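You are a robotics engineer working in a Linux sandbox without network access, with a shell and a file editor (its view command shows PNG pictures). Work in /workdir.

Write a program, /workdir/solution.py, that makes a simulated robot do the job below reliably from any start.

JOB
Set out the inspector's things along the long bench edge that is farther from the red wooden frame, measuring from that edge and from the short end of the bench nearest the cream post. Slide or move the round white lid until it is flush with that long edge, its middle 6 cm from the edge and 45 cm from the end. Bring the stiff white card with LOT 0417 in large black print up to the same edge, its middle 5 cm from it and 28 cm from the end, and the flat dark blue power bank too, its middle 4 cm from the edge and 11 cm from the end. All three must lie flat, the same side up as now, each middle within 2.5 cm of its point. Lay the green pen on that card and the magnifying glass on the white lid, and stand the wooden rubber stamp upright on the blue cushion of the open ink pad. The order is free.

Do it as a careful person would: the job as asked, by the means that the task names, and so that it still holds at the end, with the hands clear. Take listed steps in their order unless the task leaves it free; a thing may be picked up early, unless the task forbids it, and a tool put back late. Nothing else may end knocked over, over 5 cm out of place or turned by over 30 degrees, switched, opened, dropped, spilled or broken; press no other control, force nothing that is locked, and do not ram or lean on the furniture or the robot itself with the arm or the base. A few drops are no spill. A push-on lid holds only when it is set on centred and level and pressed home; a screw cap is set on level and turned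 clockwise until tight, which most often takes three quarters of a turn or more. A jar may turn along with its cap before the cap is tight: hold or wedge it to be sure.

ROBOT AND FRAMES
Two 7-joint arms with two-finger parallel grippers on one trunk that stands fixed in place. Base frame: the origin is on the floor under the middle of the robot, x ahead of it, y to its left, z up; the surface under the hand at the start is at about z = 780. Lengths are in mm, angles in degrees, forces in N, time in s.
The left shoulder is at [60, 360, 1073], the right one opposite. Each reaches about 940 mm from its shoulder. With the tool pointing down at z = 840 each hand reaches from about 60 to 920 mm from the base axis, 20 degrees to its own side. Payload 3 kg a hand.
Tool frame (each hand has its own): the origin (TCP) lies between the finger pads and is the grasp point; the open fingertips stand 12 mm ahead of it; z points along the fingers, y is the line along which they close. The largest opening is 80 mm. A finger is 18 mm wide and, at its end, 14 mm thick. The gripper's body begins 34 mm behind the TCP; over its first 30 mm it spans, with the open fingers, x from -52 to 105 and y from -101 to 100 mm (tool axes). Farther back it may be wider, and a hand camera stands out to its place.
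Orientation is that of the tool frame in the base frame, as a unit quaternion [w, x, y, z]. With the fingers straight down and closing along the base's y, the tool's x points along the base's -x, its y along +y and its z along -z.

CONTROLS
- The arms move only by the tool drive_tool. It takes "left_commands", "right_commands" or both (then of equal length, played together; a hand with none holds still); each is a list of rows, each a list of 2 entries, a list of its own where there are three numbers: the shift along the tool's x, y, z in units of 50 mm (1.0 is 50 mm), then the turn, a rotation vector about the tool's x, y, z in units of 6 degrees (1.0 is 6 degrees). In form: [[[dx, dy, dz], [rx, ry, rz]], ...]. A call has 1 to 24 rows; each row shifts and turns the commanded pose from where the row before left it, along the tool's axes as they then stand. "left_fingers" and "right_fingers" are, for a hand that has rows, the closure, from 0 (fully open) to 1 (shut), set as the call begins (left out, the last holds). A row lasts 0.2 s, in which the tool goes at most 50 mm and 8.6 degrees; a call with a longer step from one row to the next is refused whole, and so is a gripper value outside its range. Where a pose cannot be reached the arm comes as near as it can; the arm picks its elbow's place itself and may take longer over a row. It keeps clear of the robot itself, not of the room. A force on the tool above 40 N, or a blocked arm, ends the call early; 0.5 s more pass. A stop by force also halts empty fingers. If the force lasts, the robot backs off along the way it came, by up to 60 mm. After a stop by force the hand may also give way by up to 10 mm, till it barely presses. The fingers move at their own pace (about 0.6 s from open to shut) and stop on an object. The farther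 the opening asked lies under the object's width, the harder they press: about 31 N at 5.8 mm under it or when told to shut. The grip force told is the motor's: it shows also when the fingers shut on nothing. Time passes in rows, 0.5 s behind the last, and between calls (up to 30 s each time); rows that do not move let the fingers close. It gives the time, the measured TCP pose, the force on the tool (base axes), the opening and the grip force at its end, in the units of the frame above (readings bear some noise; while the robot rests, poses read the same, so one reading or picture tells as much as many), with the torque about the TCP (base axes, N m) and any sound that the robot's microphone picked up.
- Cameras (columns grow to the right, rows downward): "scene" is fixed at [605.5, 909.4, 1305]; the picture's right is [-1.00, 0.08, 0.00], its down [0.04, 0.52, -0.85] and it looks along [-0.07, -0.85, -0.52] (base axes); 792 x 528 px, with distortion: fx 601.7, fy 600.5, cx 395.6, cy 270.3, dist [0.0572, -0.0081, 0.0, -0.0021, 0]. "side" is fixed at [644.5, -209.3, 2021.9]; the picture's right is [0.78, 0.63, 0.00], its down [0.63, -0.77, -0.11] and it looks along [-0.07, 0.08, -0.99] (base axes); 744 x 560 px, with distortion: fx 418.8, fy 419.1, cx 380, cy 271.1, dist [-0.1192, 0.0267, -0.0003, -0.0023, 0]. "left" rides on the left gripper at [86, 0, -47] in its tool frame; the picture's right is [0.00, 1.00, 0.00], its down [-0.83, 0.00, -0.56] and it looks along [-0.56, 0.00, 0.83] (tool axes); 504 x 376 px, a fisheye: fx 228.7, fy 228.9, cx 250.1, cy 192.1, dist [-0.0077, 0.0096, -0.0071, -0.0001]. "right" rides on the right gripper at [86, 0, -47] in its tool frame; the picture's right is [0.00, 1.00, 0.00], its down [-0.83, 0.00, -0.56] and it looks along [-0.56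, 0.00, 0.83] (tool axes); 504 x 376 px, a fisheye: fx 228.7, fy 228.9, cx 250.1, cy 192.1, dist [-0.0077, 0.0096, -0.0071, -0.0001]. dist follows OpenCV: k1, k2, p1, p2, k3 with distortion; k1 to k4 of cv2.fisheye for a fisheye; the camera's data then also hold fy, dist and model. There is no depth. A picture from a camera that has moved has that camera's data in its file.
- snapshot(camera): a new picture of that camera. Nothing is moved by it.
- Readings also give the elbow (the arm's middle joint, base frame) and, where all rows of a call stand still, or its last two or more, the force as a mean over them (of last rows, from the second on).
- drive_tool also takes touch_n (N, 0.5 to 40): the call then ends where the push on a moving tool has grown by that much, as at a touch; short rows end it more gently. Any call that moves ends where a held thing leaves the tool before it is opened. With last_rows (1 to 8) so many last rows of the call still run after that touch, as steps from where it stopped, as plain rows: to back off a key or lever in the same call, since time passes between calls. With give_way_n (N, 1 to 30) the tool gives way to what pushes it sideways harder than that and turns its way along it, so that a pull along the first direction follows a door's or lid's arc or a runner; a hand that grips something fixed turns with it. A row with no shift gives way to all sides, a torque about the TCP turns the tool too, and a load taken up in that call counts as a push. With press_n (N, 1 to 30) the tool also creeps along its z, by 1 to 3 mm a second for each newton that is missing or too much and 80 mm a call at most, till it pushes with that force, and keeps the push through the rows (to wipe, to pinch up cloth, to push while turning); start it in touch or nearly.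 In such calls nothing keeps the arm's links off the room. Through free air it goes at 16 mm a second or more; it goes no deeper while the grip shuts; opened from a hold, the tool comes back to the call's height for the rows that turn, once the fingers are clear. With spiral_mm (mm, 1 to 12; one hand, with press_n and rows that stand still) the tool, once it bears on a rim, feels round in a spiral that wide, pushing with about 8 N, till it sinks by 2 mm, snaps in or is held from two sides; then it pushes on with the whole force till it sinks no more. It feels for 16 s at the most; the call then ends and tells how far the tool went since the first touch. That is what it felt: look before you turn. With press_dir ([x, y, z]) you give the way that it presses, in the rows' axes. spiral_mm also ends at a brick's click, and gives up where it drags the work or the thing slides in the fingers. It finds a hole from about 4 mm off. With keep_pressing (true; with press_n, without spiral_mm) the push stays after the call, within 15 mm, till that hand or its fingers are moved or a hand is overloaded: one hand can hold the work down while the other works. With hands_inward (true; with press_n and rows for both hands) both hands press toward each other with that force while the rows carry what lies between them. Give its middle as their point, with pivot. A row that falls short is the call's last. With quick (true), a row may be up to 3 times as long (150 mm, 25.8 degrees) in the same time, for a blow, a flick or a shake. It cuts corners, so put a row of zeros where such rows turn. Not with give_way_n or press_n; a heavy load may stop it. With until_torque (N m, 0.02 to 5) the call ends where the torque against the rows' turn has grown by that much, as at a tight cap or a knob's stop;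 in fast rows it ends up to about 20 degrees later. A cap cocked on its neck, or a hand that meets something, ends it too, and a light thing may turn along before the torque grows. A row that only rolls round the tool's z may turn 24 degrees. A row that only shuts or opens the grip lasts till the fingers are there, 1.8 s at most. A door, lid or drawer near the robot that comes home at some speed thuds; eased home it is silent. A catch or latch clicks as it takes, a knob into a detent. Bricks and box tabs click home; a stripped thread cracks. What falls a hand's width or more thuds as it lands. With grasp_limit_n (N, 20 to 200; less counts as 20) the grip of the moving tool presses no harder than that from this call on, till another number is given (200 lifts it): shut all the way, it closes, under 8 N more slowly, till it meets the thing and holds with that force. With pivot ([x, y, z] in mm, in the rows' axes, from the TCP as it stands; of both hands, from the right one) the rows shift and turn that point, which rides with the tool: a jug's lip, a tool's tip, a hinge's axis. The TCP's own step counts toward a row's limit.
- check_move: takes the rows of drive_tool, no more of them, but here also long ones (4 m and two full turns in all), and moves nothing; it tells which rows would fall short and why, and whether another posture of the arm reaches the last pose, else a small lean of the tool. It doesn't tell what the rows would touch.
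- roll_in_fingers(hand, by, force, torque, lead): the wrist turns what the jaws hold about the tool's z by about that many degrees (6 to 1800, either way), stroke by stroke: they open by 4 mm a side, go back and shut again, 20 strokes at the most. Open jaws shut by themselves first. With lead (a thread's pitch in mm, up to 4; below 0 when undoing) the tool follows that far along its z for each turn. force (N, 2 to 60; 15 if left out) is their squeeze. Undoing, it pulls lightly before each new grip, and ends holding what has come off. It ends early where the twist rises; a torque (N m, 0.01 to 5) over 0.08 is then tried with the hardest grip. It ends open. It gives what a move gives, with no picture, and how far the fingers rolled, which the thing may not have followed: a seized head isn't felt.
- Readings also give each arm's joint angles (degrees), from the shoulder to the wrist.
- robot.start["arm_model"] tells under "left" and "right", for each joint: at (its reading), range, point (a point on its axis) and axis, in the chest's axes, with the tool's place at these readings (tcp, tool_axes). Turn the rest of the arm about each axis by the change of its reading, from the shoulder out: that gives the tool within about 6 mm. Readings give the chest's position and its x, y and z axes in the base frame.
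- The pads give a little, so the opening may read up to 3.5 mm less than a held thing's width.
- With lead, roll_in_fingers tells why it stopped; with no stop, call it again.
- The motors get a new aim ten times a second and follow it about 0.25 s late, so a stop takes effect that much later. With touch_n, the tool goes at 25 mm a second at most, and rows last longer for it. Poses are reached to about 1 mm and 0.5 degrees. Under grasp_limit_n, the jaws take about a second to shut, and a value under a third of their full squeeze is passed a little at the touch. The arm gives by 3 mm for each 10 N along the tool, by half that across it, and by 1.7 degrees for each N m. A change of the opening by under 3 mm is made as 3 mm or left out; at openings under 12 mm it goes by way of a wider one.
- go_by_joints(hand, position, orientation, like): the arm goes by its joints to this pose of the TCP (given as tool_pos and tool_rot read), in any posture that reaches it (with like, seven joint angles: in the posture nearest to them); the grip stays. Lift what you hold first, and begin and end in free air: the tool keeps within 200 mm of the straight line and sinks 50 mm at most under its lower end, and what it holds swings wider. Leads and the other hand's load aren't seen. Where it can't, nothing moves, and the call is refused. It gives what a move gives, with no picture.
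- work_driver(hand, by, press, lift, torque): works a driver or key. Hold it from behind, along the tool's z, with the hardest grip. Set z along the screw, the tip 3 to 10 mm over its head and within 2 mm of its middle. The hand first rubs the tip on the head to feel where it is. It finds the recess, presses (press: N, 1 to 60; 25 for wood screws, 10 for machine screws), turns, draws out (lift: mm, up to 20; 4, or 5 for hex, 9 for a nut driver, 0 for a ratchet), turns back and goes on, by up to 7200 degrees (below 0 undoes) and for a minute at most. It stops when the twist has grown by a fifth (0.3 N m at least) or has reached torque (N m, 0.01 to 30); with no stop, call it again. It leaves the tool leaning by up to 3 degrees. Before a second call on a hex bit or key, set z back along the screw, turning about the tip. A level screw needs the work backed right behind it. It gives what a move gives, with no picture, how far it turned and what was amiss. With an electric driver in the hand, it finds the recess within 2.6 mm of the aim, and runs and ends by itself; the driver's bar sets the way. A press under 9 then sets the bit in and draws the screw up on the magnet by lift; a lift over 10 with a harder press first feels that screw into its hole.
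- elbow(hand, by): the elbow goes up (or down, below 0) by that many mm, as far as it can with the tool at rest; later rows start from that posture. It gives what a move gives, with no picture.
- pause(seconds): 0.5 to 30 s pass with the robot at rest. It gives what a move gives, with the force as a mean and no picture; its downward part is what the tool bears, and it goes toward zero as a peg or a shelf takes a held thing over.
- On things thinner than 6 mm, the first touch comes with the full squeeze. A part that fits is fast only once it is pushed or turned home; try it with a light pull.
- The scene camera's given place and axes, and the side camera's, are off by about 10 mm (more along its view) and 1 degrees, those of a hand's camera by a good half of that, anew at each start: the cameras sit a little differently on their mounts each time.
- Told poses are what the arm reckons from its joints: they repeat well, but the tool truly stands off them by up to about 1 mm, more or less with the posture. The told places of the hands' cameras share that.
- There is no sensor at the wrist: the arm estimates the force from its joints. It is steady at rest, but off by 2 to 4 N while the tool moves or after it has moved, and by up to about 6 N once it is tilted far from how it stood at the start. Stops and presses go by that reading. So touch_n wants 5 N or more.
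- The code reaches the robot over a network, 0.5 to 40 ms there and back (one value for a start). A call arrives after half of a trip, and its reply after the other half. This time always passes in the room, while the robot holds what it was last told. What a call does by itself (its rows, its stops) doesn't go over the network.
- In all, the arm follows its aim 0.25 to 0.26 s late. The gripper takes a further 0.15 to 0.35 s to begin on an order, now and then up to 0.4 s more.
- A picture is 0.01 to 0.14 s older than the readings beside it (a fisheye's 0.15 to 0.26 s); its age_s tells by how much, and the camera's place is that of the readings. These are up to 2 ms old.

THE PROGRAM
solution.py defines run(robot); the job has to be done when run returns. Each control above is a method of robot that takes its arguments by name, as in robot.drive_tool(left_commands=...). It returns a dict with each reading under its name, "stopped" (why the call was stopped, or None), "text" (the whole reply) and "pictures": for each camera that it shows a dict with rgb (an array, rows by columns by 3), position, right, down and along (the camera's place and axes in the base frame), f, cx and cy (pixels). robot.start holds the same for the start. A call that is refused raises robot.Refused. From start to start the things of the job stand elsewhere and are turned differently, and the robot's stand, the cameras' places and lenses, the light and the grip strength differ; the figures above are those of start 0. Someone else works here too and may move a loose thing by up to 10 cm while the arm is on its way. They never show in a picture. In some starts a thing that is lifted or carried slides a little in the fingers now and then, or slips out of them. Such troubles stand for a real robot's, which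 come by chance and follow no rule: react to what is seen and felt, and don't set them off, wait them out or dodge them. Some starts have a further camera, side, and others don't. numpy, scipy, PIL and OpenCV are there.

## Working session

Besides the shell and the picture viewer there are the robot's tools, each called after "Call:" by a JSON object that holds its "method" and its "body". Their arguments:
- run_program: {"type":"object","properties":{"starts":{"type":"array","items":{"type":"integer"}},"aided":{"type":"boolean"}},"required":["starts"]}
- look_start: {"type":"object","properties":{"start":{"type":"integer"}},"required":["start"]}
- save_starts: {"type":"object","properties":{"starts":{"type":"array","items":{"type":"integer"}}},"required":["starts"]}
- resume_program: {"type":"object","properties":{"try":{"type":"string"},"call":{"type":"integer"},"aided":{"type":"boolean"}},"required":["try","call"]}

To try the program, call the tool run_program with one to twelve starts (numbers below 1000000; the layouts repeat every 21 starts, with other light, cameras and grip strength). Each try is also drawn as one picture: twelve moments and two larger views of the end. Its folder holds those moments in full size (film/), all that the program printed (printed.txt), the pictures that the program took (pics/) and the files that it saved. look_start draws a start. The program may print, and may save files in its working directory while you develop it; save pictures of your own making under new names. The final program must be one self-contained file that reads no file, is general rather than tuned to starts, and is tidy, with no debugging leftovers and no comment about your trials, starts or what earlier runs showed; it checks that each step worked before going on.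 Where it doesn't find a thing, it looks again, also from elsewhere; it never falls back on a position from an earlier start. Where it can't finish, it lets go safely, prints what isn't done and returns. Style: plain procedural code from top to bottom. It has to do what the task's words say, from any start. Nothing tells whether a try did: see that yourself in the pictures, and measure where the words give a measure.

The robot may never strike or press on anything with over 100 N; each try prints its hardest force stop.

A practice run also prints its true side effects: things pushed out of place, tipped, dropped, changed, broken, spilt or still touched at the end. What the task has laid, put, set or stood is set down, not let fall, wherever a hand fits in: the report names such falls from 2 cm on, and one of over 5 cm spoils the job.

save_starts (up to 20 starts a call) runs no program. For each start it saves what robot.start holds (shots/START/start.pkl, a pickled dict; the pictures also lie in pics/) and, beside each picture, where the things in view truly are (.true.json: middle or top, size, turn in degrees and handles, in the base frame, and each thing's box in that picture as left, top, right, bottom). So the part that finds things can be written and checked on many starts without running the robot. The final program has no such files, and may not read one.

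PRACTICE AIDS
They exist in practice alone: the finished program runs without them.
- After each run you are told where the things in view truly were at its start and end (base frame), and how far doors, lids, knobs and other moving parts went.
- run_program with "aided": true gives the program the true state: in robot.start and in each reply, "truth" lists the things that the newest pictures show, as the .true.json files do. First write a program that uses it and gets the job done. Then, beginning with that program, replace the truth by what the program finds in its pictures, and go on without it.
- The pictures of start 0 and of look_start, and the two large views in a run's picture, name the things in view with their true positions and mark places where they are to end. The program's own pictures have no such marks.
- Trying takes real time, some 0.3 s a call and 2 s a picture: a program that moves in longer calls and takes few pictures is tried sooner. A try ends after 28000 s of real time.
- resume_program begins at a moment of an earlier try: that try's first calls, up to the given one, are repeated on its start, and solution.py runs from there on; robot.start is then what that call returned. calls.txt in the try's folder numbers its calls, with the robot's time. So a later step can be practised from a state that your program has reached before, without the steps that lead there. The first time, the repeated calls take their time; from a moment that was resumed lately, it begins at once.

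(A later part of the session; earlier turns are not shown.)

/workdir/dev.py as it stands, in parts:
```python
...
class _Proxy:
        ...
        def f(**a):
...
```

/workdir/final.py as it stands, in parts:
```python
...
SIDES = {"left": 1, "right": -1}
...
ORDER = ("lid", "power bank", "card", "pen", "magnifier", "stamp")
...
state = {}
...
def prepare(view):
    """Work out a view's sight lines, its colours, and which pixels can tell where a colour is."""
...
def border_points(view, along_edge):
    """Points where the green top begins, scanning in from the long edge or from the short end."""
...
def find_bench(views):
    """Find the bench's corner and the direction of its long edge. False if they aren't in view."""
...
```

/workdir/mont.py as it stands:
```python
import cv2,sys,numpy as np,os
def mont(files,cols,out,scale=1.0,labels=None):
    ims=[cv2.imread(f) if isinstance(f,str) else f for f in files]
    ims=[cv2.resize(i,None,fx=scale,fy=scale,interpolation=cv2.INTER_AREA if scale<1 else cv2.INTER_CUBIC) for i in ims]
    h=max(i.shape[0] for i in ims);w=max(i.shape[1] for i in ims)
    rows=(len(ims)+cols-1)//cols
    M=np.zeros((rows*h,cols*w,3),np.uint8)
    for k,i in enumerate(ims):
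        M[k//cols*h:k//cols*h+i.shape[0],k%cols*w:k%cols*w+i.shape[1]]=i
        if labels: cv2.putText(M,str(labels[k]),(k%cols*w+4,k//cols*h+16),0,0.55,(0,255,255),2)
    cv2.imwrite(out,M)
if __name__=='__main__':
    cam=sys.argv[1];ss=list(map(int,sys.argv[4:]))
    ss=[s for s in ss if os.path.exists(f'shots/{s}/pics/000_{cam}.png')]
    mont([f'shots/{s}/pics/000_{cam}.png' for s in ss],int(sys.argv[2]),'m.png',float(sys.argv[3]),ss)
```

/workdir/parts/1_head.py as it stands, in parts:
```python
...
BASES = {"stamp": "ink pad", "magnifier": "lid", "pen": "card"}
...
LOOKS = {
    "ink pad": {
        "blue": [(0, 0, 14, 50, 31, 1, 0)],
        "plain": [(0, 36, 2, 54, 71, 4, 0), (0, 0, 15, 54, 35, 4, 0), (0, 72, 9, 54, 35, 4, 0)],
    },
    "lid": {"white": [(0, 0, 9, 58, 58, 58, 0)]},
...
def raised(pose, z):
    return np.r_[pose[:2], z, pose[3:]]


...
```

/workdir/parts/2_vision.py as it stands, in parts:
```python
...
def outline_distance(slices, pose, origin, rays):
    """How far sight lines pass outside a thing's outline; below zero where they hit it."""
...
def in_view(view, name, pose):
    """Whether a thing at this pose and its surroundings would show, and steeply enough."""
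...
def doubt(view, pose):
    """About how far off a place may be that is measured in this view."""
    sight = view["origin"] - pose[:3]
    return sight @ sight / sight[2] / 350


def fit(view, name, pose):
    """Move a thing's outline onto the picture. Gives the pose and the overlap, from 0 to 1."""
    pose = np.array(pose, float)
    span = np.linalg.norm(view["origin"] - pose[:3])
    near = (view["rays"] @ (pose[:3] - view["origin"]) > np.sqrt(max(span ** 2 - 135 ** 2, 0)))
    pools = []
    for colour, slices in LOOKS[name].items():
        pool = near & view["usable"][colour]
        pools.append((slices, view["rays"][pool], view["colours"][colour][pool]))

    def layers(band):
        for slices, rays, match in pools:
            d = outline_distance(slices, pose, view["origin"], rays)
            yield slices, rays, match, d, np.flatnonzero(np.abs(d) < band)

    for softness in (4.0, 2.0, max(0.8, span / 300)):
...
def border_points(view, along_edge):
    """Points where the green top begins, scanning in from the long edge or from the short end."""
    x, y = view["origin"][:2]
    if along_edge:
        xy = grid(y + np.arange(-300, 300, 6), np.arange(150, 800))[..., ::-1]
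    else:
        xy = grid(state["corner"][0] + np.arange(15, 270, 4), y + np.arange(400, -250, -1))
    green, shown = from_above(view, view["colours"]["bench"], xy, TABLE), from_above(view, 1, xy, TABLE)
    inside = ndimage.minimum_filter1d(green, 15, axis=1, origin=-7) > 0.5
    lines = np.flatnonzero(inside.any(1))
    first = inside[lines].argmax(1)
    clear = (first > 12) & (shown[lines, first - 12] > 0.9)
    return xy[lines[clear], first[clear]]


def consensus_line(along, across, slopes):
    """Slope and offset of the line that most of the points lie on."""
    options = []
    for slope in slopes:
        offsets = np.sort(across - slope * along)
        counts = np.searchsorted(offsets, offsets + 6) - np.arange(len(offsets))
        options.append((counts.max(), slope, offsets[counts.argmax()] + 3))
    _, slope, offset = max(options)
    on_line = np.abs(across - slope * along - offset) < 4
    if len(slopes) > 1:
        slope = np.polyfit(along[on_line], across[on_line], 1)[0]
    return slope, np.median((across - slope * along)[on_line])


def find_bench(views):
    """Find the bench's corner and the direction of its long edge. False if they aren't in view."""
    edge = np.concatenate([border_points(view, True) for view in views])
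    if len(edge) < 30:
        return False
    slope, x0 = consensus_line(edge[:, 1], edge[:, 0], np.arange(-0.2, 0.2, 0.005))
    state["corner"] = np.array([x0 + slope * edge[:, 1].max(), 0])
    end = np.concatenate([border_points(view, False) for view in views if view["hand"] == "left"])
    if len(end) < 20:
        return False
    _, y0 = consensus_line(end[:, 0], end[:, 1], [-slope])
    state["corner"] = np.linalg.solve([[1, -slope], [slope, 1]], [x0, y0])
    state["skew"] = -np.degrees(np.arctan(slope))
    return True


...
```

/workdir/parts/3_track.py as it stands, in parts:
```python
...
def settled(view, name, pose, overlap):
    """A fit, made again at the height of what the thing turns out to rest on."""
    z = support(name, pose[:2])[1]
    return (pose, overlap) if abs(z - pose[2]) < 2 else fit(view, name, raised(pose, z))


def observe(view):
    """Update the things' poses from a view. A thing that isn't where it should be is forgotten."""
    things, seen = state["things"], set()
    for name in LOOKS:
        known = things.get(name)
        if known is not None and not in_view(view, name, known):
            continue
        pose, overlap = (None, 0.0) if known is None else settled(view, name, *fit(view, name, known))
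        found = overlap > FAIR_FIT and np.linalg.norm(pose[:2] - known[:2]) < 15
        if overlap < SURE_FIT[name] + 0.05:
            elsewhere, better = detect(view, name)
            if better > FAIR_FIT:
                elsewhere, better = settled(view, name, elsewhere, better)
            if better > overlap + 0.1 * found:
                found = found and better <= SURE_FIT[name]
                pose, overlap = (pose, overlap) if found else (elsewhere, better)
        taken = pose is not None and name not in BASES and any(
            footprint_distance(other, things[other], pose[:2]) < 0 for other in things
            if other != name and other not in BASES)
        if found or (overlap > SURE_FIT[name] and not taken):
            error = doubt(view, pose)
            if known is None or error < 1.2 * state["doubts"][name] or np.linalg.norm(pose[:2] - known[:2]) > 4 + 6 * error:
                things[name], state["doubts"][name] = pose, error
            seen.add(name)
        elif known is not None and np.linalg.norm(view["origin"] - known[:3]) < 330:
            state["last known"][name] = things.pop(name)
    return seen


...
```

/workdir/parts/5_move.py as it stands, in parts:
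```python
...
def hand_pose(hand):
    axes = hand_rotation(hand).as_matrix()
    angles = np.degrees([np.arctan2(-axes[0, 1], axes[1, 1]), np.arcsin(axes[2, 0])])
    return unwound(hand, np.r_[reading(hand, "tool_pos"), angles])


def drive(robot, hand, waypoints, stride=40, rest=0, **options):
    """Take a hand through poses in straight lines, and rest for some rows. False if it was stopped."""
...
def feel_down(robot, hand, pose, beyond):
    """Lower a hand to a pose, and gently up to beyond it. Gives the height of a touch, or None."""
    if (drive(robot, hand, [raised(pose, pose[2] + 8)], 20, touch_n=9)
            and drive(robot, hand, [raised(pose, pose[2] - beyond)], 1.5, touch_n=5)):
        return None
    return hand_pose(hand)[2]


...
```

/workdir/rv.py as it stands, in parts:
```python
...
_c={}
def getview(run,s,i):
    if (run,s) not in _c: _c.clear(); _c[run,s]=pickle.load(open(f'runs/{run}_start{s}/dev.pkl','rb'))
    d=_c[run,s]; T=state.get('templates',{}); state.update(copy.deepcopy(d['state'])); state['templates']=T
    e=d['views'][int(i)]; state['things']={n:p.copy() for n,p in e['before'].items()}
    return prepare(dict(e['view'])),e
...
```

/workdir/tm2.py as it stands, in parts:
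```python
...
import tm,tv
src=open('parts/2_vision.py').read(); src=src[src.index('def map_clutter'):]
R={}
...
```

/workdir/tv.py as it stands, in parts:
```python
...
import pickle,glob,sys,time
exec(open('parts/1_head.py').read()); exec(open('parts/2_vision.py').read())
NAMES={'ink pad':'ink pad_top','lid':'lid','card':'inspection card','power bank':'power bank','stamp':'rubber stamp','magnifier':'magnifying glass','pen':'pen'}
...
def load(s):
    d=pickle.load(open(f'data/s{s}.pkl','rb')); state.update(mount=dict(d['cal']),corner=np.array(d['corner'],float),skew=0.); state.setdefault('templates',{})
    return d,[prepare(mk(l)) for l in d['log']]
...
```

```bash
cd /workdir && python3 ev.py 014 | cut -c1-520; ls runs/014_start10 runs/014_start10/pics | head -30; python3 - <<'EOF'
import pickle
d=pickle.load(open('/workdir/runs/014_start10/dev.pkl','rb')); s=d['state']; print(s['corner'],s['skew'],s['mount'])
EOF
cat rv.py | head -30 | cut -c1-220
```

```text
014_start4 OK calls 154 time 344.0 tries [5, 2, 5, 2, 2, 2] searches 0 | 
014_start6 OK calls 149 time 338.2 tries [4, 2, 5, 2, 2, 2] searches 0 | 
014_start8 OK calls 144 time 317.3 tries [3, 4, 5, 2, 2, 2] searches 0 | 56:power:early
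014_start10 Not done: power bank, pen calls 354 time 907.4 tries [8, 0, 5, 24, 4, 2] searches 3 | miss:card miss:bank miss:card miss:bank miss:card miss:bank miss:card miss:bank miss:card miss:bank miss:card miss:bank miss:card miss:bank miss:card miss:bank miss:card miss:bank miss:card miss:bank miss:card miss:bank miss:card miss:bank miss:card miss:bank miss:card miss:bank miss:card miss:bank miss:card miss:bank miss:card miss:bank miss:card miss:bank miss:card miss:bank miss:card miss:bank miss:card miss:bank mi
014_start13 OK calls 139 time 303.7 tries [5, 2, 4, 2, 2, 2] searches 0 | 
014_start15 Not done: lid, magnifier calls 205 time 438.6 tries [6, 2, 5, 4, 2, 2] searches 1 | TILT pen 54.0 TILT pen 51.0 TILT pen 51.0 TILT pen 52.0 TILT pen 52.0 TILT pen 52.0 TILT pen 54.0 miss:lid
014_start17 OK calls 149 time 322.8 tries [5, 2, 4, 2, 3, 2] searches 0 | 109:magnifier:SLIP
014_start20 OK calls 138 time 305.6 tries [5, 2, 3, 2, 2, 2] searches 0 | 
014_start21 OK calls 133 time 301.4 tries [5, 2, 2, 2, 2, 2] searches 0 | 
014_start23 OK calls 173 time 384.7 tries [7, 4, 3, 2, 2, 2] searches 0 | 
014_start26 OK calls 142 time 325.9 tries [4, 2, 5, 2, 2, 2] searches 0 | TILT pen 24.0 TILT pen 24.0 TILT pen 24.0 TILT pen 24.0 TILT pen 23.0 TILT pen 18.0
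014_start39 OK calls 143 time 320.8 tries [5, 2, 5, 2, 2, 2] searches 0 | 45:lid: stopped in row 8 (left hand): the force on the tool passed its limit at 40 N (the reading
runs/014_start10:
calls.txt
dev.pkl
dev.txt
film
film.png
pics
printed.txt
solution.py

runs/014_start10/pics:
000_left.json
000_left.png
000_right.json
000_right.png
000_scene.json
000_scene.png
000_side.json
000_side.png
002_left.json
002_left.png
004_right.json
004_right.png
008_right.json
008_right.png
011_right.json
011_right.png
013_right.json
013_right.png
016_right.json
[350.90716431 310.78115789] 0.0061291652643016906 {'left': array([-0.71172162, -2.24246567, -1.5960244 , -0.78161161, -0.02215332,
       -0.06406645]), 'right': array([-0.22774696, -4.27084581, -6.77540649, -0.38473678,  0.29966768,
       -0.57213179])}
"""python3 rv.py run,start,look,name ...   replays a look"""
import os; os.environ['OMP_NUM_THREADS']='1'
import sys,pickle,copy
from final import *
from mont import mont
np.set_printoptions(suppress=True,precision=1)
_c={}
def getview(run,s,i):
    if (run,s) not in _c: _c.clear(); _c[run,s]=pickle.load(open(f'runs/{run}_start{s}/dev.pkl','rb'))
    d=_c[run,s]; T=state.get('templates',{}); state.update(copy.deepcopy(d['state'])); state['templates']=T
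    e=d['views'][int(i)]; state['things']={n:p.copy() for n,p in e['before'].items()}
    return prepare(dict(e['view'])),e
def overlay(v,n,p,im,col):
    for sl in LOOKS[n].values():
        m=(outline_distance(sl,p,v['origin'],v['rays'])<0).astype(np.uint8); im[(cv2.dilate(m,np.ones((3,3)))-m)>0]=col
if __name__=='__main__':
    out=[];lab=[]
    for a in sys.argv[1:]:
        run,s,i,n=a.split(','); n=[k for k in LOOKS if n in k][0]; v,e=getview(run,s,i)
        im=v['picture']['rgb'][...,::-1].copy(); im[~v['open']]//=2; k=state['things'].get(n); t=a
        if k is not None:
            p,sc=fit(v,n,k); overlay(v,n,k,im,(0,255,255)); overlay(v,n,p,im,(255,0,255)); t+=f' loc {sc:.2f} iv{int(in_view(v,n,k))}'
        p,sc=detect(v,n); t+=f' det {sc:.2f}'
        if p is not None and sc>0: overlay(v,n,p,im,(0,0,255))
        out.append(im); lab.append(t)
    mont(out,min(4,len(out)),'m.png',0.9,lab)
```

```bash
cd /workdir && ls runs/014_start10/pics | grep png | head -16; python3 - <<'EOF'
import cv2,glob
from mont import mont
fs=[f for f in sorted(glob.glob('runs/014_start10/pics/*.png')) if '000_' not in f][:10]
fs=[f for f in fs if 'left' in f]
mont([cv2.imread(f) for f in fs],2,'m.png',1.2,[f[-12:] for f in fs])
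EOF
grep -n -B8 -A8 "passed its limit" runs/014_start39/dev.txt | cut -c1-260
```

```text
000_left.png
000_right.png
000_scene.png
000_side.png
002_left.png
004_right.png
008_right.png
011_right.png
013_right.png
016_right.png
018_right.png
022_left.png
025_left.png
027_left.png
030_left.png
032_left.png
36-      TRUE lid [460.  60. 785.  90.   0.] -> [416.  47. 785.  90.   0.]
37-    39 t108 l n24  [415.3  51.  801.8] F [2.8 2.5 9.1] gap 0.0 q7 -6.5  
38-    40 t110 l n8  [414.4  50.7 902.1] F [ 0.6  0.3 -0.6] gap 0.0 q7 -17.1  
39-    41 t112 l n3  [438.6  56.8 904.9] F [-0.7  1.3 -0.1] gap 0.0 q7 -18.9  
40-  look#3 lid [ 64.5 452.6] z0 y0 e[-0.3  0.7]
41-PLAN lid left m30.8 c0.2 from [ 66.1 453.5] [ 21.5 -60.    0. ] to [ 59.6 449.8] [ 21.5 -60.    0. ] spot [ 60.9 450.5] 0  0.0s
42-    43 t113 l n3 {'left_fingers': 1.0} [417.3  47.2 904.9] F [-0.5 -0.7  1.1] gap 0.0 q7 -16.3  
43-    44 t117 l n5 {'touch_n': 9} [417.   46.3 809.4] F [ 0.3 -0.5  1.3] gap 0.0 q7 -7.5  
44:    45 t119 l n8 {'touch_n': 5} [417.2  46.5 802.1] F [-0.3 -0.3  1.6] gap 10.0 q7 -6.8 STOP stopped in row 8 (left hand): the force on the tool passed its limit at 40 N (the readings are from after the  
45-      TRUE lid [416.  47. 785.  90.   0.] -> [414.  49. 785.  90.   0.]
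46-    46 t121 l n6  [413.   49.2 801.8] F [ 4.8 -2.4  6.8] gap 0.0 q7 -5.8  
47-    47 t123 l n8  [411.7  50.5 901.9] F [-0.7  0.2  0.2] gap 0.0 q7 -17.1  
48-    48 t124 l n3  [411.7  49.5 905.4] F [ 0.4  0.7 -0.3] gap 0.0 q7 -17.3  
49-  look#4 lid [ 62.1 450.6] z0 y0 e[-0.7  0.6]
50-PLAN card left m15.0 c0.5 from [56.8 95.2] [ 12.8 -60.    0. ] to [ 51.7 235.1] [ 12.8 -60.    0. ] spot [ 52.9 200.1] 90  0.2s
51-    50 t128 l n14 {'left_fingers': 1.0} [408.4 405.8 905.4] F [ 1.2 -0.1  0.4] gap 0.0 q7 -66.3  
52-  look#5 card [ 56.1 123.3] z0 y90 e[-0.5  0.9]
```

View /workdir/m.png

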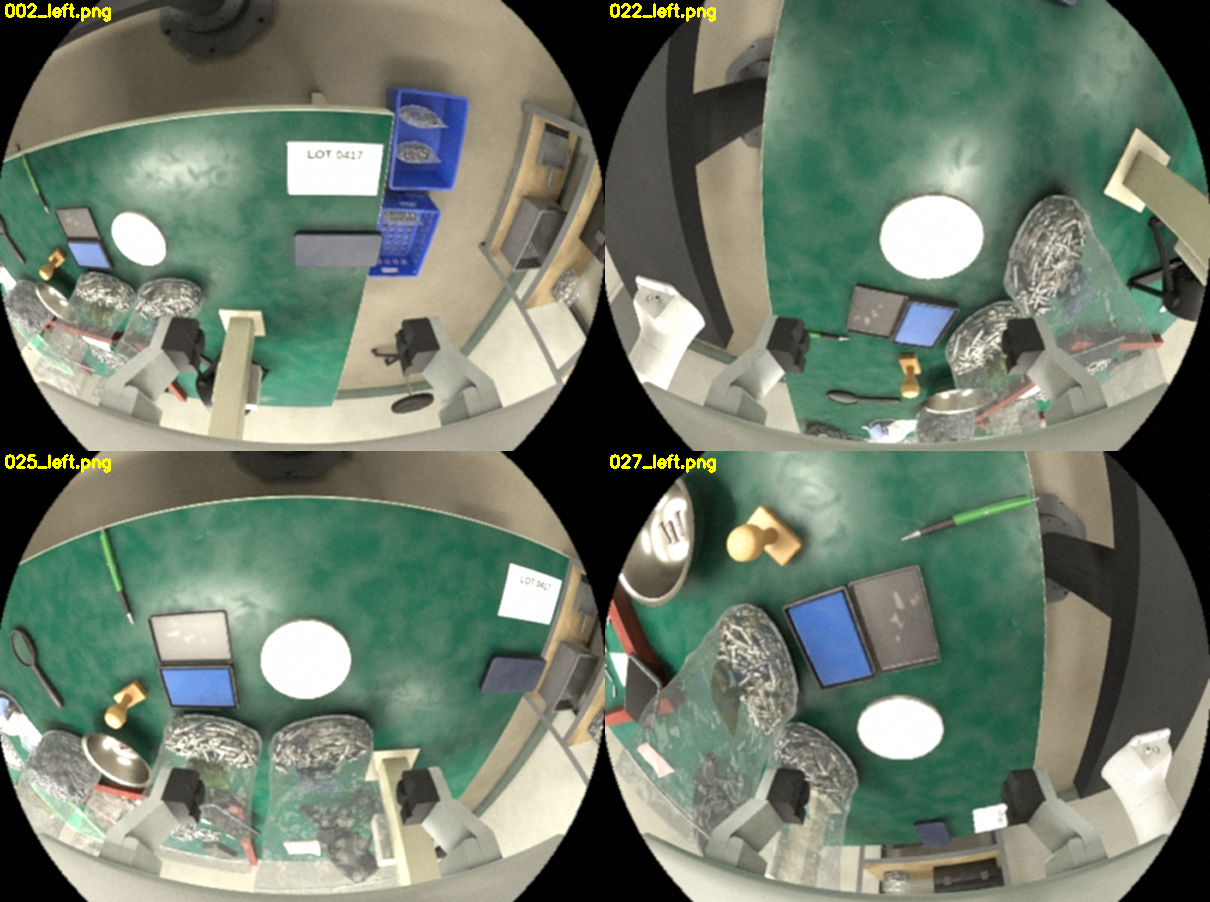

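```bash
cd /workdir && cat > lv.py <<'EOF'
"""load survey views of a run from pics"""
import json,glob,cv2,pickle,numpy as np
from final import *
def survey_views(run,s,n=10):
    V=[]
    for f in [f for f in sorted(glob.glob(f'runs/{run}_start{s}/pics/*.png'),key=lambda f:int(f.split('/')[-1].split('_')[0])) if '/000_' not in f][:n]:
        j=json.load(open(f[:-3]+'json')); hand='left' if 'left' in f else 'right'
        p={k:(np.array(v) if isinstance(v,list) else v) for k,v in j.items()}; p['rgb']=cv2.imread(f)[...,::-1].copy()
        r,d,a=p['right'],p['down'],p['along']
        y=r; x=-0.829*d-0.559*a; z=-0.559*d+0.829*a; tool=np.stack([x,y,z],1)
        V.append(dict(hand=hand,picture=p,tcp=p['position']-tool@[86,0,-47],tool=tool,gap=80.))
    return V
def fresh():
    state.clear(); state.update({"working": None, "tries": dict.fromkeys(ORDER, 0), "searches": 0, "setbacks": [],
        "mount": {hand: np.zeros(6) for hand in SIDES}, "corner": np.array([0.0, 2000]), "skew": 0.0,
        "things": {}, "doubts": {}, "last known": {}, "seen": set(), "templates": {}, "clutter": np.full((2, 2), 999.0)})
EOF
cat runs/014_start10/pics/002_left.json | tr -d ' \n' | cut -c1-400; echo; python3 - <<'EOF'
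from lv import *
np.set_printoptions(suppress=True,precision=0,linewidth=200)
fresh(); V=[prepare(v) for v in survey_views('014',10)]
print(find_bench(V[:2]),state['corner']); print(border_points(V[0],False)[:,1])
EOF
grep -A3 "^45\b" runs/014_start39/calls.txt | cut -c1-400 | head -3
```

```text
{"position":[293.4,329.5,1126.4],"right":[0.0018,1.0,-0.0008],"down":[0.8248,-0.0011,0.5654],"along":[0.5654,-0.0017,-0.8248],"f":228.7,"cx":250.1,"cy":192.1,"fy":228.9,"dist":[-0.0077,0.0096,-0.0071,-0.0001],"model":"fisheye","age_s":0.19}

True [348. 311.]
[448. 448. 448. 448. 448. 448. 448. 448. 312. 312. 312. 312. 312. 312. 312. 312. 312. 312. 310. 312. 312. 310. 310. 310. 312. 312. 314. 448. 446. 446. 446. 446. 446. 446. 446. 446. 446. 444. 446.
 444. 444. 444. 444. 322. 320. 318. 318. 316. 318. 318. 318. 318. 318. 318. 318. 318. 318. 318. 318. 320. 324. 442. 444. 444.]
45 119.2 s drive_tool
46 120.9 s drive_tool
47 123.0 s drive_tool
```

```bash
cd /workdir && python3 - <<'EOF'
def sub(f,a,b):
    s=open(f).read(); assert s.count(a)==1,(f,a,s.count(a)); open(f,'w').write(s.replace(a,b))
H,V,T,P,M=['parts/'+x for x in('1_head.py','2_vision.py','3_track.py','4_plan.py','5_move.py')]
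s=open(V).read(); a=s.index('def consensus_line'); b=s.index('def find_bench')
s=s[:a]+'''def border_line(along, inward, slopes):
    """Slope and offset of the line with many points on it and few outside it. Things hide the rest."""
    options = []
    for slope in slopes:
        offsets = np.sort(inward - slope * along)
        votes = (np.searchsorted(offsets, offsets + 6) - np.arange(len(offsets))
                 - 3 * np.searchsorted(offsets, offsets - 25))
        options.append((votes.max(), slope, offsets[votes.argmax()] + 3))
    _, slope, offset = max(options)
    on_line = np.abs(inward - slope * along - offset) < 4
    if len(slopes) > 1:
        slope = np.polyfit(along[on_line], inward[on_line], 1)[0]
    return slope, np.median((inward - slope * along)[on_line])


'''+s[b:]
open(V,'w').write(s)
sub(V,'slope, x0 = consensus_line(edge','slope, x0 = border_line(edge')
sub(V,'''    _, y0 = consensus_line(end[:, 0], end[:, 1], [-slope])
    state["corner"] = np.linalg.solve([[1, -slope], [slope, 1]], [x0, y0])''','''    y0 = -border_line(end[:, 0], -end[:, 1], [slope])[1]
    state["corner"] = np.linalg.solve([[1, -slope], [slope, 1]], [x0, y0])''')
sub(V,'np.arange(15, 270, 4)','np.arange(15, 330, 4)')
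EOF
python3 build.py; cat > tb.py <<'EOF'
from lv import *
import os,sys
np.set_printoptions(suppress=True,precision=1,linewidth=200)
L=pickle.load(open('layouts.pk','rb')); out=[]
for d in sorted(glob.glob('runs/01[3-9]_start*')+glob.glob('runs/0[2-9]?_start*')):
    run,s=d[5:8],int(d.split('start')[1]); fresh(); V=[prepare(v) for v in survey_views(run,s)]
    find_bench(V[:2]); e1=state['corner']-L[s%21]['corner']
    state['mount']=pickle.load(open(d+'/dev.pkl','rb'))['state']['mount']; find_bench([prepare(v) for v in V]); e2=state['corner']-L[s%21]['corner']
    out.append(f"{s}:{e1}{e2}{state['skew']:.1f}")
print(' '.join(out))
EOF
python3 tb.py; cat > solution.py <<'EOF'
def run(robot):
    r=robot.drive_tool(left_commands=[[[0,0,1.5/50],[0,0,0]]]*8,touch_n=5)
    print(r['text'])
EOF
```

```text
1059 lines
1:[-7.  -4.7][-1.2 -1. ]0.1 11:[-10.7  -8. ][-0.4  2.5]0.1 12:[  8.5 -16.1][-0.2 -0.8]0.0 14:[-4.8  2.5][-0.4 -1.8]0.1 16:[-3.  -3.3][-1.4 -1.9]0.1 18:[-5.4 -1.5][ 0.9 -0.6]-0.1 19:[-2.5 -4. ][0.6 0.5]0.1 2:[-3.8 -4.5][-0.3 -1. ]0.0 3:[ 8.5 -7.7][-0.3 -1.4]0.1 5:[ 0.4 -3.7][ 0.  -1.6]-0.0 7:[5.1 3.5][0.  1.3]0.1 9:[ -3.3 -15.8][-0.4 -0.8]0.1 10:[-2.7 -4.8][ 1.  -3.2]0.0 13:[-4.8  4.3][-0.5 -0. ]0.1 15:[ 6.3 -0.8][ 0.6 -2.1]-0.1 17:[0.3 2.2][ 0.  -1.4]-0.0 20:[-2.5  0.9][-2.2  2.1]0.2 21:[1.8 5.5][0.4 0.5]-0.1 23:[-4.9 -5.8][ 1.5 -1.5]-0.0 26:[-2.3 -3.4][ 1.2 -2.2]-0.0 39:[ 1.8 -7.8][ 0.1 -0.1]0.1 4:[5.1 1.3][ 1.1 -0.7]0.1 6:[-7.7 -6.3][-0.6 -1.4]0.1 8:[-10.7  -9.6][ 0.1 -0.3]-0.0
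```

Call:
{"method": "resume_program", "body": {"try": "014_start39", "call": 45}}

```text
start 39: the program ran to its end; ended at 120 s after 1 calls; force stops 1, the hardest at 40 N; side effects: sample tub/cap is still touched; picture: runs/015_start39/film.png
truly, at the start (base frame, mm): lid middle [550.0, 90.0, 785.0], turned 90.0 degrees; bare bench strip top [480.0, -120.0, 780.0], turned 90.0 degrees; inspection card middle [407.0, 376.0, 780.0], turned 90.0 degrees; power bank middle [556.0, 233.0, 787.0], turned 90.0 degrees; pen middle [417.0, -160.0, 785.0], turned -158.0 degrees; magnifying glass middle [530.0, -302.0, 789.0], turned -174.0 degrees; rubber stamp middle [420.0, -59.0, 819.0], turned 170.0 degrees; ink pad top [586.0, -60.0, 794.0], turned 90.0 degrees; green-slip bag middle [685.0, -52.0, 895.0], turned 90.0 degrees; blue-slip bag middle [685.0, 112.0, 910.0], turned 90.0 degrees; steel bowl middle [730.0, -260.0, 809.0], turned 90.0 degrees; rejected pin middle [716.0, -260.0, 788.0], turned 84.0 degrees; rejected pin middle [730.0, -258.0, 788.0], turned -85.0 degrees; rejected pin middle [744.0, -263.0, 788.0], turned 98.0 degrees; ink pad middle [550.0, -60.0, 788.0], turned 90.0 degrees; large pin bag middle [775.0, -458.0, 910.0], turned 90.0 degrees
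truly, at the end (base frame, mm): lid middle [416.0, 47.0, 785.0], turned 90.0 degrees; bare bench strip top [480.0, -120.0, 780.0], turned 90.0 degrees; inspection card middle [407.0, 376.0, 780.0], turned 90.0 degrees; power bank middle [556.0, 233.0, 787.0], turned 90.0 degrees; pen middle [417.0, -160.0, 785.0], turned -158.0 degrees; magnifying glass middle [530.0, -302.0, 789.0], turned -174.0 degrees; rubber stamp middle [420.0, -59.0, 819.0], turned 170.0 degrees; ink pad top [586.0, -60.0, 794.0], turned 90.0 degrees; ink pad middle [550.0, -60.0, 788.0], turned 90.0 degrees; blue-slip bag middle [685.0, 112.0, 910.0], turned 90.0 degrees; green-slip bag middle [685.0, -52.0, 895.0], turned 90.0 degrees; stud bag middle [468.0, -897.0, 880.0], turned 90.0 degrees; rejected pin middle [716.0, -260.0, 788.0], turned 84.0 degrees; collar bag middle [667.0, -698.0, 815.0], turned 90.0 degrees; steel bowl middle [730.0, -260.0, 809.0], turned 90.0 degrees; blue rag middle [679.0, -720.0, 813.0], its own corners [[742.0, -817.0, 783.0], [767.0, -657.0, 781.0], [630.0, -631.0, 796.0], [592.0, -777.0, 782.0]], 68% lying open
time: 120.3
left_tool_pos: [417.2, 46.7, 802.0]
left_tool_rot: [-0.001, 0.499, 0.867, -0.002]
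left_force: [-0.3, -0.4, 1.3]
left_moment: [0.09, -0.4, 0.05]
left_finger_gap: 0.0
left_grip_force: 0.1
left_joint angles: [21.3, 20.4, 17.2, 140.9, -16.6, 20.4, -6.8]
left_elbow: [223.0, 270.1, 1342.0]
right_tool_pos: [330.0, -579.6, 1049.3]
right_tool_rot: [0.003, -0.001, 1.0, 0.0]
right_force: [1.4, 1.5, -0.7]
right_moment: [-0.13, 0.0, 0.06]
right_finger_gap: 80.0
right_grip_force: 0.1
right_joint angles: [-10.7, -39.1, -27.2, 154.8, -18.8, 62.1, -23.6]
right_elbow: [-86.9, -371.0, 1364.8]
left joints allow a turn about the tool's z of: [230.0, -180.0]
chest position: [-0.2, -0.1, 1073.0]
chest axes: [[1.0, 0.0, 0.0], [0.0, 1.0, 0.0], [0.0, 0.0, 1.0]]
stops so far: 1, the hardest at 40 N
stopped in row 3 (left hand): the force on the tool changed by as much as was asked; the commanded pose now lies on the row's line, as far along as the tool got
```

```bash
cd /workdir && cat > solution.py <<'EOF'
def run(robot):
    print(robot.start['stopped']); print(robot.start['text'][-500:])
EOF
grep -h "touch_n': 5" runs/01[34]_start*/dev.txt | grep "gap 0.0" | wc -l;  grep -h -A1 "touch_n': 9" runs/014_start39/dev.txt | cut -c1-150 | head -20
```

```text
150
    26 t72 l n5 {'touch_n': 9} [564.   94.6 809.1] F [0.  0.2 0.5] gap 0.0 q7 35.4  
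    27 t73 l n8 {'touch_n': 5} [564.8  94.2 801.9] F [0.1 1.  1.7] gap 0.0 q7 35.2 TOUCH 
--
    36 t96 l n5 {'touch_n': 9} [525.9  77.5 809.1] F [-0.2 -0.3  1. ] gap 0.0 q7 -18.5  
    37 t98 l n8 {'touch_n': 5} [526.   78.  801.9] F [-1.  -0.6  1.1] gap 0.0 q7 -17.6 TOUCH 
--
    44 t117 l n5 {'touch_n': 9} [417.   46.3 809.4] F [ 0.3 -0.5  1.3] gap 0.0 q7 -7.5  
    45 t119 l n8 {'touch_n': 5} [417.2  46.5 802.1] F [-0.3 -0.3  1.6] gap 10.0 q7 -6.8 STOP stopped in row 8 (left hand): the force on the tool passe
--
    53 t134 l n6 {'touch_n': 9} [407.2 405.1 800. ] F [ 0.1 -0.5  1.7] gap 0.0 q7 -69.8  
    54 t136 l n8 {'touch_n': 5} [407.1 404.9 793.1] F [0.5 0.9 2.7] gap 0.0 q7 -70.2 TOUCH 
--
    64 t160 l n6 {'touch_n': 9} [555.7 233.7 803.3] F [0.4 1.1 1.2] gap 80.0 q7 -78.4  
    65 t162 l n6 {'touch_n': 5} [556.7 234.6 794.8] F [-0.3 -0.3  0.3] gap 80.0 q7 -79.1  
--
    69 t170 l n2 {'touch_n': 9} [390.2 400.2 803.1] F [ 0.1 -1.  -0.3] gap 68.0 q7 -102.1  
      TRUE power bank [390. 399. 796.  90.   0.] -> [391. 398. 788.  90.   0.]
--
    78 t185 l n6 {'touch_n': 9} [413.1 264.9 801. ] F [-0.5  0.9  2.3] gap 0.0 q7 -74.8  
    79 t187 l n9 {'touch_n': 5} [413.4 264.9 793. ] F [0.6 1.6 1.6] gap 0.0 q7 -74.8 TOUCH 
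```

Call:
{"method": "resume_program", "body": {"try": "014_start39", "call": 45}}

```text
start 39: the program ran to its end; ended at 119 s after 0 calls; force stops 1, the hardest at 40 N; side effects: sample tub/cap is still touched; picture: runs/016_start39/film.png
truly, at the start (base frame, mm): lid middle [550.0, 90.0, 785.0], turned 90.0 degrees; bare bench strip top [480.0, -120.0, 780.0], turned 90.0 degrees; inspection card middle [407.0, 376.0, 780.0], turned 90.0 degrees; power bank middle [556.0, 233.0, 787.0], turned 90.0 degrees; pen middle [417.0, -160.0, 785.0], turned -158.0 degrees; magnifying glass middle [530.0, -302.0, 789.0], turned -174.0 degrees; rubber stamp middle [420.0, -59.0, 819.0], turned 170.0 degrees; ink pad top [586.0, -60.0, 794.0], turned 90.0 degrees; green-slip bag middle [685.0, -52.0, 895.0], turned 90.0 degrees; blue-slip bag middle [685.0, 112.0, 910.0], turned 90.0 degrees; steel bowl middle [730.0, -260.0, 809.0], turned 90.0 degrees; rejected pin middle [716.0, -260.0, 788.0], turned 84.0 degrees; rejected pin middle [730.0, -258.0, 788.0], turned -85.0 degrees; rejected pin middle [744.0, -263.0, 788.0], turned 98.0 degrees; ink pad middle [550.0, -60.0, 788.0], turned 90.0 degrees; large pin bag middle [775.0, -458.0, 910.0], turned 90.0 degrees
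truly, at the end (base frame, mm): lid middle [416.0, 47.0, 785.0], turned 90.0 degrees; bare bench strip top [480.0, -120.0, 780.0], turned 90.0 degrees; inspection card middle [407.0, 376.0, 780.0], turned 90.0 degrees; power bank middle [556.0, 233.0, 787.0], turned 90.0 degrees; pen middle [417.0, -160.0, 785.0], turned -158.0 degrees; magnifying glass middle [530.0, -302.0, 789.0], turned -174.0 degrees; rubber stamp middle [420.0, -59.0, 819.0], turned 170.0 degrees; ink pad top [586.0, -60.0, 794.0], turned 90.0 degrees; ink pad middle [550.0, -60.0, 788.0], turned 90.0 degrees; blue-slip bag middle [685.0, 112.0, 910.0], turned 90.0 degrees; green-slip bag middle [685.0, -52.0, 895.0], turned 90.0 degrees; stud bag middle [468.0, -897.0, 880.0], turned 90.0 degrees; rejected pin middle [716.0, -260.0, 788.0], turned 84.0 degrees; collar bag middle [667.0, -698.0, 815.0], turned 90.0 degrees; rejected pin middle [730.0, -258.0, 788.0], turned -85.0 degrees; steel bowl middle [730.0, -260.0, 809.0], turned 90.0 degrees
stopped in row 8 (left hand): the force on the tool passed its limit at 40 N (the readings are from after the stop); the commanded pose is now the measured one
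_gap: 80.0
right_grip_force: 0.1
right_joint angles: [-10.7, -39.1, -27.2, 154.8, -18.8, 62.1, -23.6]
right_elbow: [-86.9, -371.0, 1364.8]
left joints allow a turn about the tool's z of: [230.0, -180.0]
chest position: [-0.2, -0.1, 1073.0]
chest axes: [[1.0, 0.0, 0.0], [0.0, 1.0, 0.0], [0.0, 0.0, 1.0]]
stops so far: 1, the hardest at 40 N
stopped in row 8 (left hand): the force on the tool passed its limit at 40 N (the readings are from after the stop); the commanded pose is now the measured one
```

```bash
cd /workdir && cat > solution.py <<'EOF'
import numpy as np
def run(robot):
    r=robot.start; rng=np.random.default_rng(0)
    for step,n,t in((1.0,16,5),(1.5,12,5),(20,1,9)):
        out=[]
        for k in range(30):
            dz=r['left_tool_pos'][2]-809-rng.uniform(0,3)
            r=robot.drive_tool(left_commands=[[[rng.uniform(-1,1)/50,rng.uniform(-1,1)/50,dz/50],[0,0,0]]])
            r=robot.drive_tool(left_commands=[[[0,0,step/50],[0,0,0]]]*n,touch_n=t)
            s=r['stopped'] or ''
            out.append('.' if 'as was asked' in s else s[s.find('limit'):][:14] or 'none')
        print(step,' '.join(out))
EOF
```

```text
(no output)
```

Call:
{"method": "resume_program", "body": {"try": "014_start39", "call": 44}}

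```text
start 39: the program ran to its end; ended at 363 s after 180 calls; force stops 11, the hardest at 40 N; side effects: sample tub/cap is still touched; picture: runs/017_start39/film.png
truly, at the start (base frame, mm): lid middle [550.0, 90.0, 785.0], turned 90.0 degrees; bare bench strip top [480.0, -120.0, 780.0], turned 90.0 degrees; inspection card middle [407.0, 376.0, 780.0], turned 90.0 degrees; power bank middle [556.0, 233.0, 787.0], turned 90.0 degrees; pen middle [417.0, -160.0, 785.0], turned -158.0 degrees; magnifying glass middle [530.0, -302.0, 789.0], turned -174.0 degrees; rubber stamp middle [420.0, -59.0, 819.0], turned 170.0 degrees; ink pad top [586.0, -60.0, 794.0], turned 90.0 degrees; green-slip bag middle [685.0, -52.0, 895.0], turned 90.0 degrees; blue-slip bag middle [685.0, 112.0, 910.0], turned 90.0 degrees; steel bowl middle [730.0, -260.0, 809.0], turned 90.0 degrees; rejected pin middle [716.0, -260.0, 788.0], turned 84.0 degrees; rejected pin middle [730.0, -258.0, 788.0], turned -85.0 degrees; rejected pin middle [744.0, -263.0, 788.0], turned 98.0 degrees; ink pad middle [550.0, -60.0, 788.0], turned 90.0 degrees; large pin bag middle [775.0, -458.0, 910.0], turned 90.0 degrees
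truly, at the end (base frame, mm): lid middle [414.0, 48.0, 785.0], turned 90.0 degrees; bare bench strip top [480.0, -120.0, 780.0], turned 90.0 degrees; inspection card middle [407.0, 376.0, 780.0], turned 90.0 degrees; power bank middle [556.0, 233.0, 787.0], turned 90.0 degrees; pen middle [417.0, -160.0, 785.0], turned -158.0 degrees; magnifying glass middle [530.0, -302.0, 789.0], turned -174.0 degrees; rubber stamp middle [420.0, -59.0, 819.0], turned 170.0 degrees; ink pad top [586.0, -60.0, 794.0], turned 90.0 degrees; ink pad middle [550.0, -60.0, 788.0], turned 90.0 degrees; blue-slip bag middle [685.0, 112.0, 910.0], turned 90.0 degrees; green-slip bag middle [685.0, -52.0, 895.0], turned 90.0 degrees; stud bag middle [468.0, -897.0, 880.0], turned 90.0 degrees; collar bag middle [667.0, -698.0, 815.0], turned 90.0 degrees; rejected pin middle [716.0, -260.0, 788.0], turned 84.0 degrees; blue rag middle [679.0, -720.0, 813.0], its own corners [[742.0, -817.0, 783.0], [767.0, -657.0, 781.0], [630.0, -631.0, 796.0], [592.0, -777.0, 782.0]], 68% lying open; steel bowl middle [730.0, -260.0, 809.0], turned 90.0 degrees
1.0 . . . . . . . . . . . . . . . . . . . . . . . . . . . . . .
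1.5 . . . . . . . . . . . . . . . . . . . . . . . . . . . . . .
20 limit at 40 N  . limit at 40 N  . . limit at 40 N  . limit at 40 N  . . . . limit at 40 N  . . . limit at 40 N  . . . . limit at 40 N  . . limit at 40 N  limit at 40 N  . limit at 40 N  limit at 40 N  .
```

```bash
cd /workdir && python3 - <<'EOF'
def sub(f,a,b):
    s=open(f).read(); assert s.count(a)==1,(f,a,s.count(a)); open(f,'w').write(s.replace(a,b))
H,V,T,P,M=['parts/'+x for x in('1_head.py','2_vision.py','3_track.py','4_plan.py','5_move.py')]
sub(M,'''    """Lower a hand to a pose, and gently up to beyond it. Gives the height of a touch, or None."""
    if (drive(robot, hand, [raised(pose, pose[2] + 8)], 20, touch_n=9)
            and drive(robot, hand, [raised(pose, pose[2] - beyond)], 1.5, touch_n=5)):
        return None
    return hand_pose(hand)[2]
''','''    """Lower a hand ever more slowly to a pose, and up to beyond it. Gives the height of a touch, or None."""
    for above, stride, touch in ((24, 20, 9), (7, 2.5, 9), (-beyond, 1.2, 5)):
        target = raised(pose, pose[2] + above)
        if hand_pose(hand)[2] > target[2] and not drive(robot, hand, [target], stride, touch_n=touch):
            return hand_pose(hand)[2]
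    return None
''')
EOF
python3 build.py; grep -n "look#" runs/014_start15/dev.txt | grep -B3 -A1 -m1 "lid MISSING" | cut -c1-220; grep -c "lid MISSING" runs/014_start15/dev.txt; grep "PLAN pen" runs/014_start15/dev.txt | cut -c1-200; grep "look#" runs/014_start15/dev.txt | grep " pen" | cut -c1-200
```

```text
1060 lines
138:  look#15 ink pad [206.7 636.2] z0 y25 e[-1.5  0.9]
157:  look#16 card [ 52.3 278.6] z0 y90 e[-0.4 -1.3]; pen [ 51. 279.] z1 y270 e[ 0.3 -2.8]
161:  look#17 stamp [248.1 796. ] z0 y4 e[-1.2 -1. ]; magnifier [ 85.  856.2] z0 y282 e[-1.4  1. ]
178:  look#18 lid MISSING; magnifier [ 56.4 442.4] z0 y300 e[-1.5  1.8]
181:  look#19 lid MISSING
23
PLAN pen left m21.7 c3.5 from [ 49.9 641.8] [  14. -126.    0.] to [ 52.  278.4] [ 14.8 -89.6   0. ] spot [ 52.  278.4] 270 ('route', [], 44) 0.2s
PLAN pen left m21.7 c2.0 from [ 50.  643.6] [  14.  -126.1    0. ] to [ 52.  278.4] [ 14.8 -89.6   0. ] spot [ 52.  278.4] 270 ('route', [], 44) 0.2s
PLAN pen left m22.3 c1.9 from [ 61.1 578.7] [  14.  -127.1    0. ] to [ 52.  278.4] [ 14.8 -89.6   0. ] spot [ 52.  278.4] 270 ('route', [], 44) 0.3s
PLAN pen left m22.3 c1.9 from [ 61.1 578.7] [  14.  -127.1    0. ] to [ 52.  278.4] [ 14.8 -89.6   0. ] spot [ 52.  278.4] 270 ('route', [], 44) 0.2s
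  look#13 pen [ 50.  643.6] z0 y234 e[-1.1 -3.4]
  look#14 pen [ 61.1 578.7] z0 y233 e[-0.9 -2.5]
  look#16 card [ 52.3 278.6] z0 y90 e[-0.4 -1.3]; pen [ 51. 279.] z1 y270 e[ 0.3 -2.8]
  look#30 lid MISSING; card [ 52.7 277.3] z0 y90 e[-0.  0.]; pen [ 51.3 276.3] z1 y270 e[ 0.5 -0. ]
  look#40 lid MISSING; card [ 52.7 278. ] z0 y90 e[-0.  -0.7]; pen [ 51.1 278.2] z1 y270 e[ 0.4 -1.9]
```

```bash
cd /workdir && python3 rv.py 014,15,18,lid 014,15,19,lid 014,15,20,lid 014,15,40,lid; sed -n 125,137p runs/014_start15/dev.txt | cut -c1-170
```

```text
PLAN pen left m21.7 c3.5 from [ 49.9 641.8] [  14. -126.    0.] to [ 52.  278.4] [ 14.8 -89.6   0. ] spot [ 52.  278.4] 270 ('route', [], 44) 0.2s
    104 t240 l n12 {'left_fingers': 0.55} [ 601.3 -142.9  904.4] F [ 0.9  0.3 -0.5] gap 36.0 q7 -73.6  
  look#13 pen [ 50.  643.6] z0 y234 e[-1.1 -3.4]
PLAN pen left m21.7 c2.0 from [ 50.  643.6] [  14.  -126.1    0. ] to [ 52.  278.4] [ 14.8 -89.6   0. ] spot [ 52.  278.4] 270 ('route', [], 44) 0.2s
    106 t242 l n3 {'left_fingers': 0.55} [ 600.3 -145.6  905.4] F [1.2 0.2 1.3] gap 36.0 q7 -74.2  
      TRUE pen [ 601. -142.  785. -126.    0.] -> [ 612.  -78.  784. -127.   54.]
    107 t247 l n6 {'touch_n': 9} [ 599.6 -145.4  802.7] F [1.3 0.3 1. ] gap 36.0 q7 -72.9  
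    108 t248 l n6 {'touch_n': 5} [ 599.8 -145.6  801.8] F [ 1.5 -1.1  0.4] gap 36.0 q7 -72.9 TOUCH 
    109 t250 l n8  [ 600.3 -145.4  904.7] F [ 0.4 -0.9 -0.7] gap 36.0 q7 -74.1  
    110 t251 l n3  [ 600.3 -145.4  904.7] F [ 0.4 -0.8 -0.8] gap 36.0 q7 -74.1  
  look#14 pen [ 61.1 578.7] z0 y233 e[-0.9 -2.5]
PLAN pen left m22.3 c1.9 from [ 61.1 578.7] [  14.  -127.1    0. ] to [ 52.  278.4] [ 14.8 -89.6   0. ] spot [ 52.  278.4] 270 ('route', [], 44) 0.3s
    112 t253 l n4 {'left_fingers': 0.55} [610.3 -80.4 905.4] F [ 1.  -0.7 -0.4] gap 36.0 q7 -78.4  
```

View /workdir/m.png

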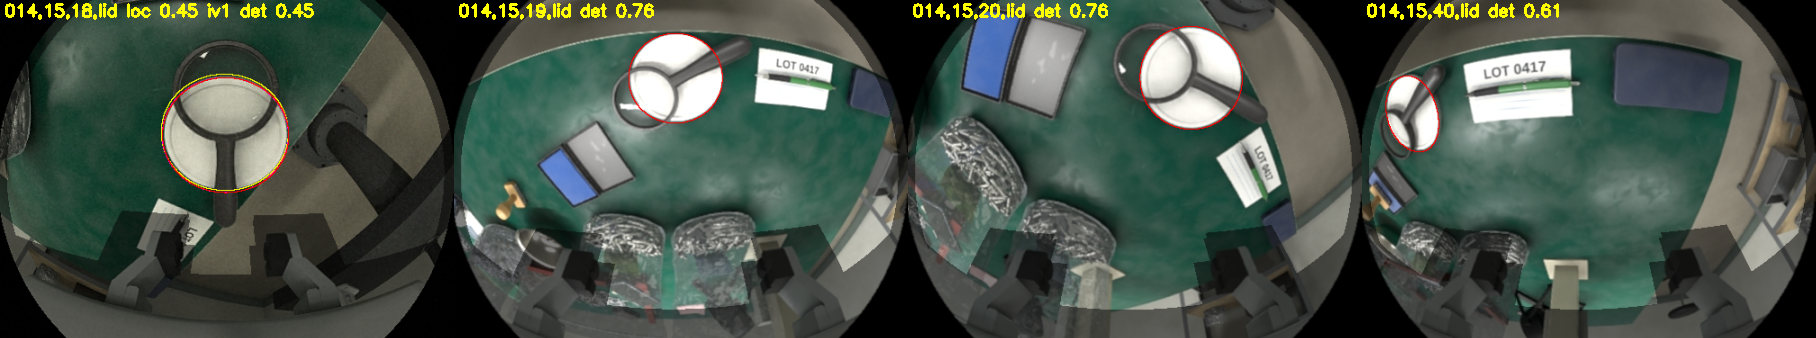

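```bash
cd /workdir && python3 - <<'EOF'
def sub(f,a,b):
    s=open(f).read(); assert s.count(a)==1,(f,a,s.count(a)); open(f,'w').write(s.replace(a,b))
H,V,T,P,M=['parts/'+x for x in('1_head.py','2_vision.py','3_track.py','4_plan.py','5_move.py')]
sub(V,'''    pools = []
    for colour, slices in LOOKS[name].items():
''','''    for other in state["things"].keys() & BASES.keys() if name not in BASES else ():
        slices = sum(LOOKS[other].values(), [])
        near[near] = outline_distance(slices, state["things"][other], view["origin"], view["rays"][near]) > 3
    pools = []
    for colour, slices in LOOKS[name].items():
''')
sub(T,'''        known = things.get(name)
        if known is not None and not in_view(view, name, known):
            continue
''','''        known = things.get(name, state["last known"].get(name))
        if known is not None and not in_view(view, name, known):
            if name in things:
                continue
            known = None
''')
sub(T,'''            if known is None or error < 1.2 * state["doubts"][name] or np.linalg.norm(pose[:2] - known[:2]) > 4 + 6 * error:
''','''            if (name not in things or error < 1.2 * state["doubts"][name]
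                    or np.linalg.norm(pose[:2] - known[:2]) > 4 + 6 * error):
''')
sub(T,'''        elif known is not None and np.linalg''','''        elif name in things and np.linalg''')
EOF
python3 build.py; cat > st.py <<'EOF'
"""local-fit scores at true poses over recorded looks"""
from rv import *
import glob,multiprocessing as mp
def one(d):
    run,s=d[5:8],d.split('start')[1]; getview(run,s,0); R=[]
    if (run,s)==('014','10'): return R
    for i in range(len(_c[run,s]['views'])):
        v,e=getview(run,s,i)
        for n in LOOKS:
            k=e['before'].get(n); t=e['truth'].get(n)
            if k is None or t is None or np.linalg.norm(k[:2]-t[:2])>10 or not in_view(v,n,k): continue
            p,sc=settled(v,n,*fit(v,n,k)); R.append((n,sc,np.linalg.norm(p[:2]-t[:2])/doubt(v,p),f'{run},{s},{i}',np.linalg.norm(v['origin']-k[:3])))
    return R
if __name__=='__main__':
    R=sum(mp.Pool(2).map(one,sum((glob.glob(f'runs/{r}_start*') for r in sys.argv[1:]),[]),1),[])
    for n in LOOKS:
        r=sorted([x for x in R if x[0]==n],key=lambda x:x[1]); sc=np.array([x[1] for x in r])
        print(n,len(r),np.round(np.percentile(sc,[1,5,25,50])*100),' '.join(f'{x[3]}:{x[1]:.2f}({x[4]:.0f})' for x in r[:5]))
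EOF
time python3 st.py 013 014
```

```text
1066 linesmultiprocessing.pool.RemoteTraceback: 
"""
Traceback (most recent call last):
  File "/workdir/st.py", line 7, in one
    for i in range(len(_c[run,s]['views'])):
                       ^^
NameError: name '_c' is not defined
"""

The above exception was the direct cause of the following exception:

Traceback (most recent call last):
  File "/workdir/st.py", line 15, in <module>
    R=sum(mp.Pool(2).map(one,sum((glob.glob(f'runs/{r}_start*') for r in sys.argv[1:]),[]),1),[])
          ~~~~~~~~~~~~~~^^^^^^^^^^^^^^^^^^^^^^^^^^^^^^^^^^^^^^^^^^^^^^^^^^^^^^^^^^^^^^^^^^^^^
NameError: name '_c' is not defined

real	0m1.408s
user	0m1.476s
sys	0m0.731s
```

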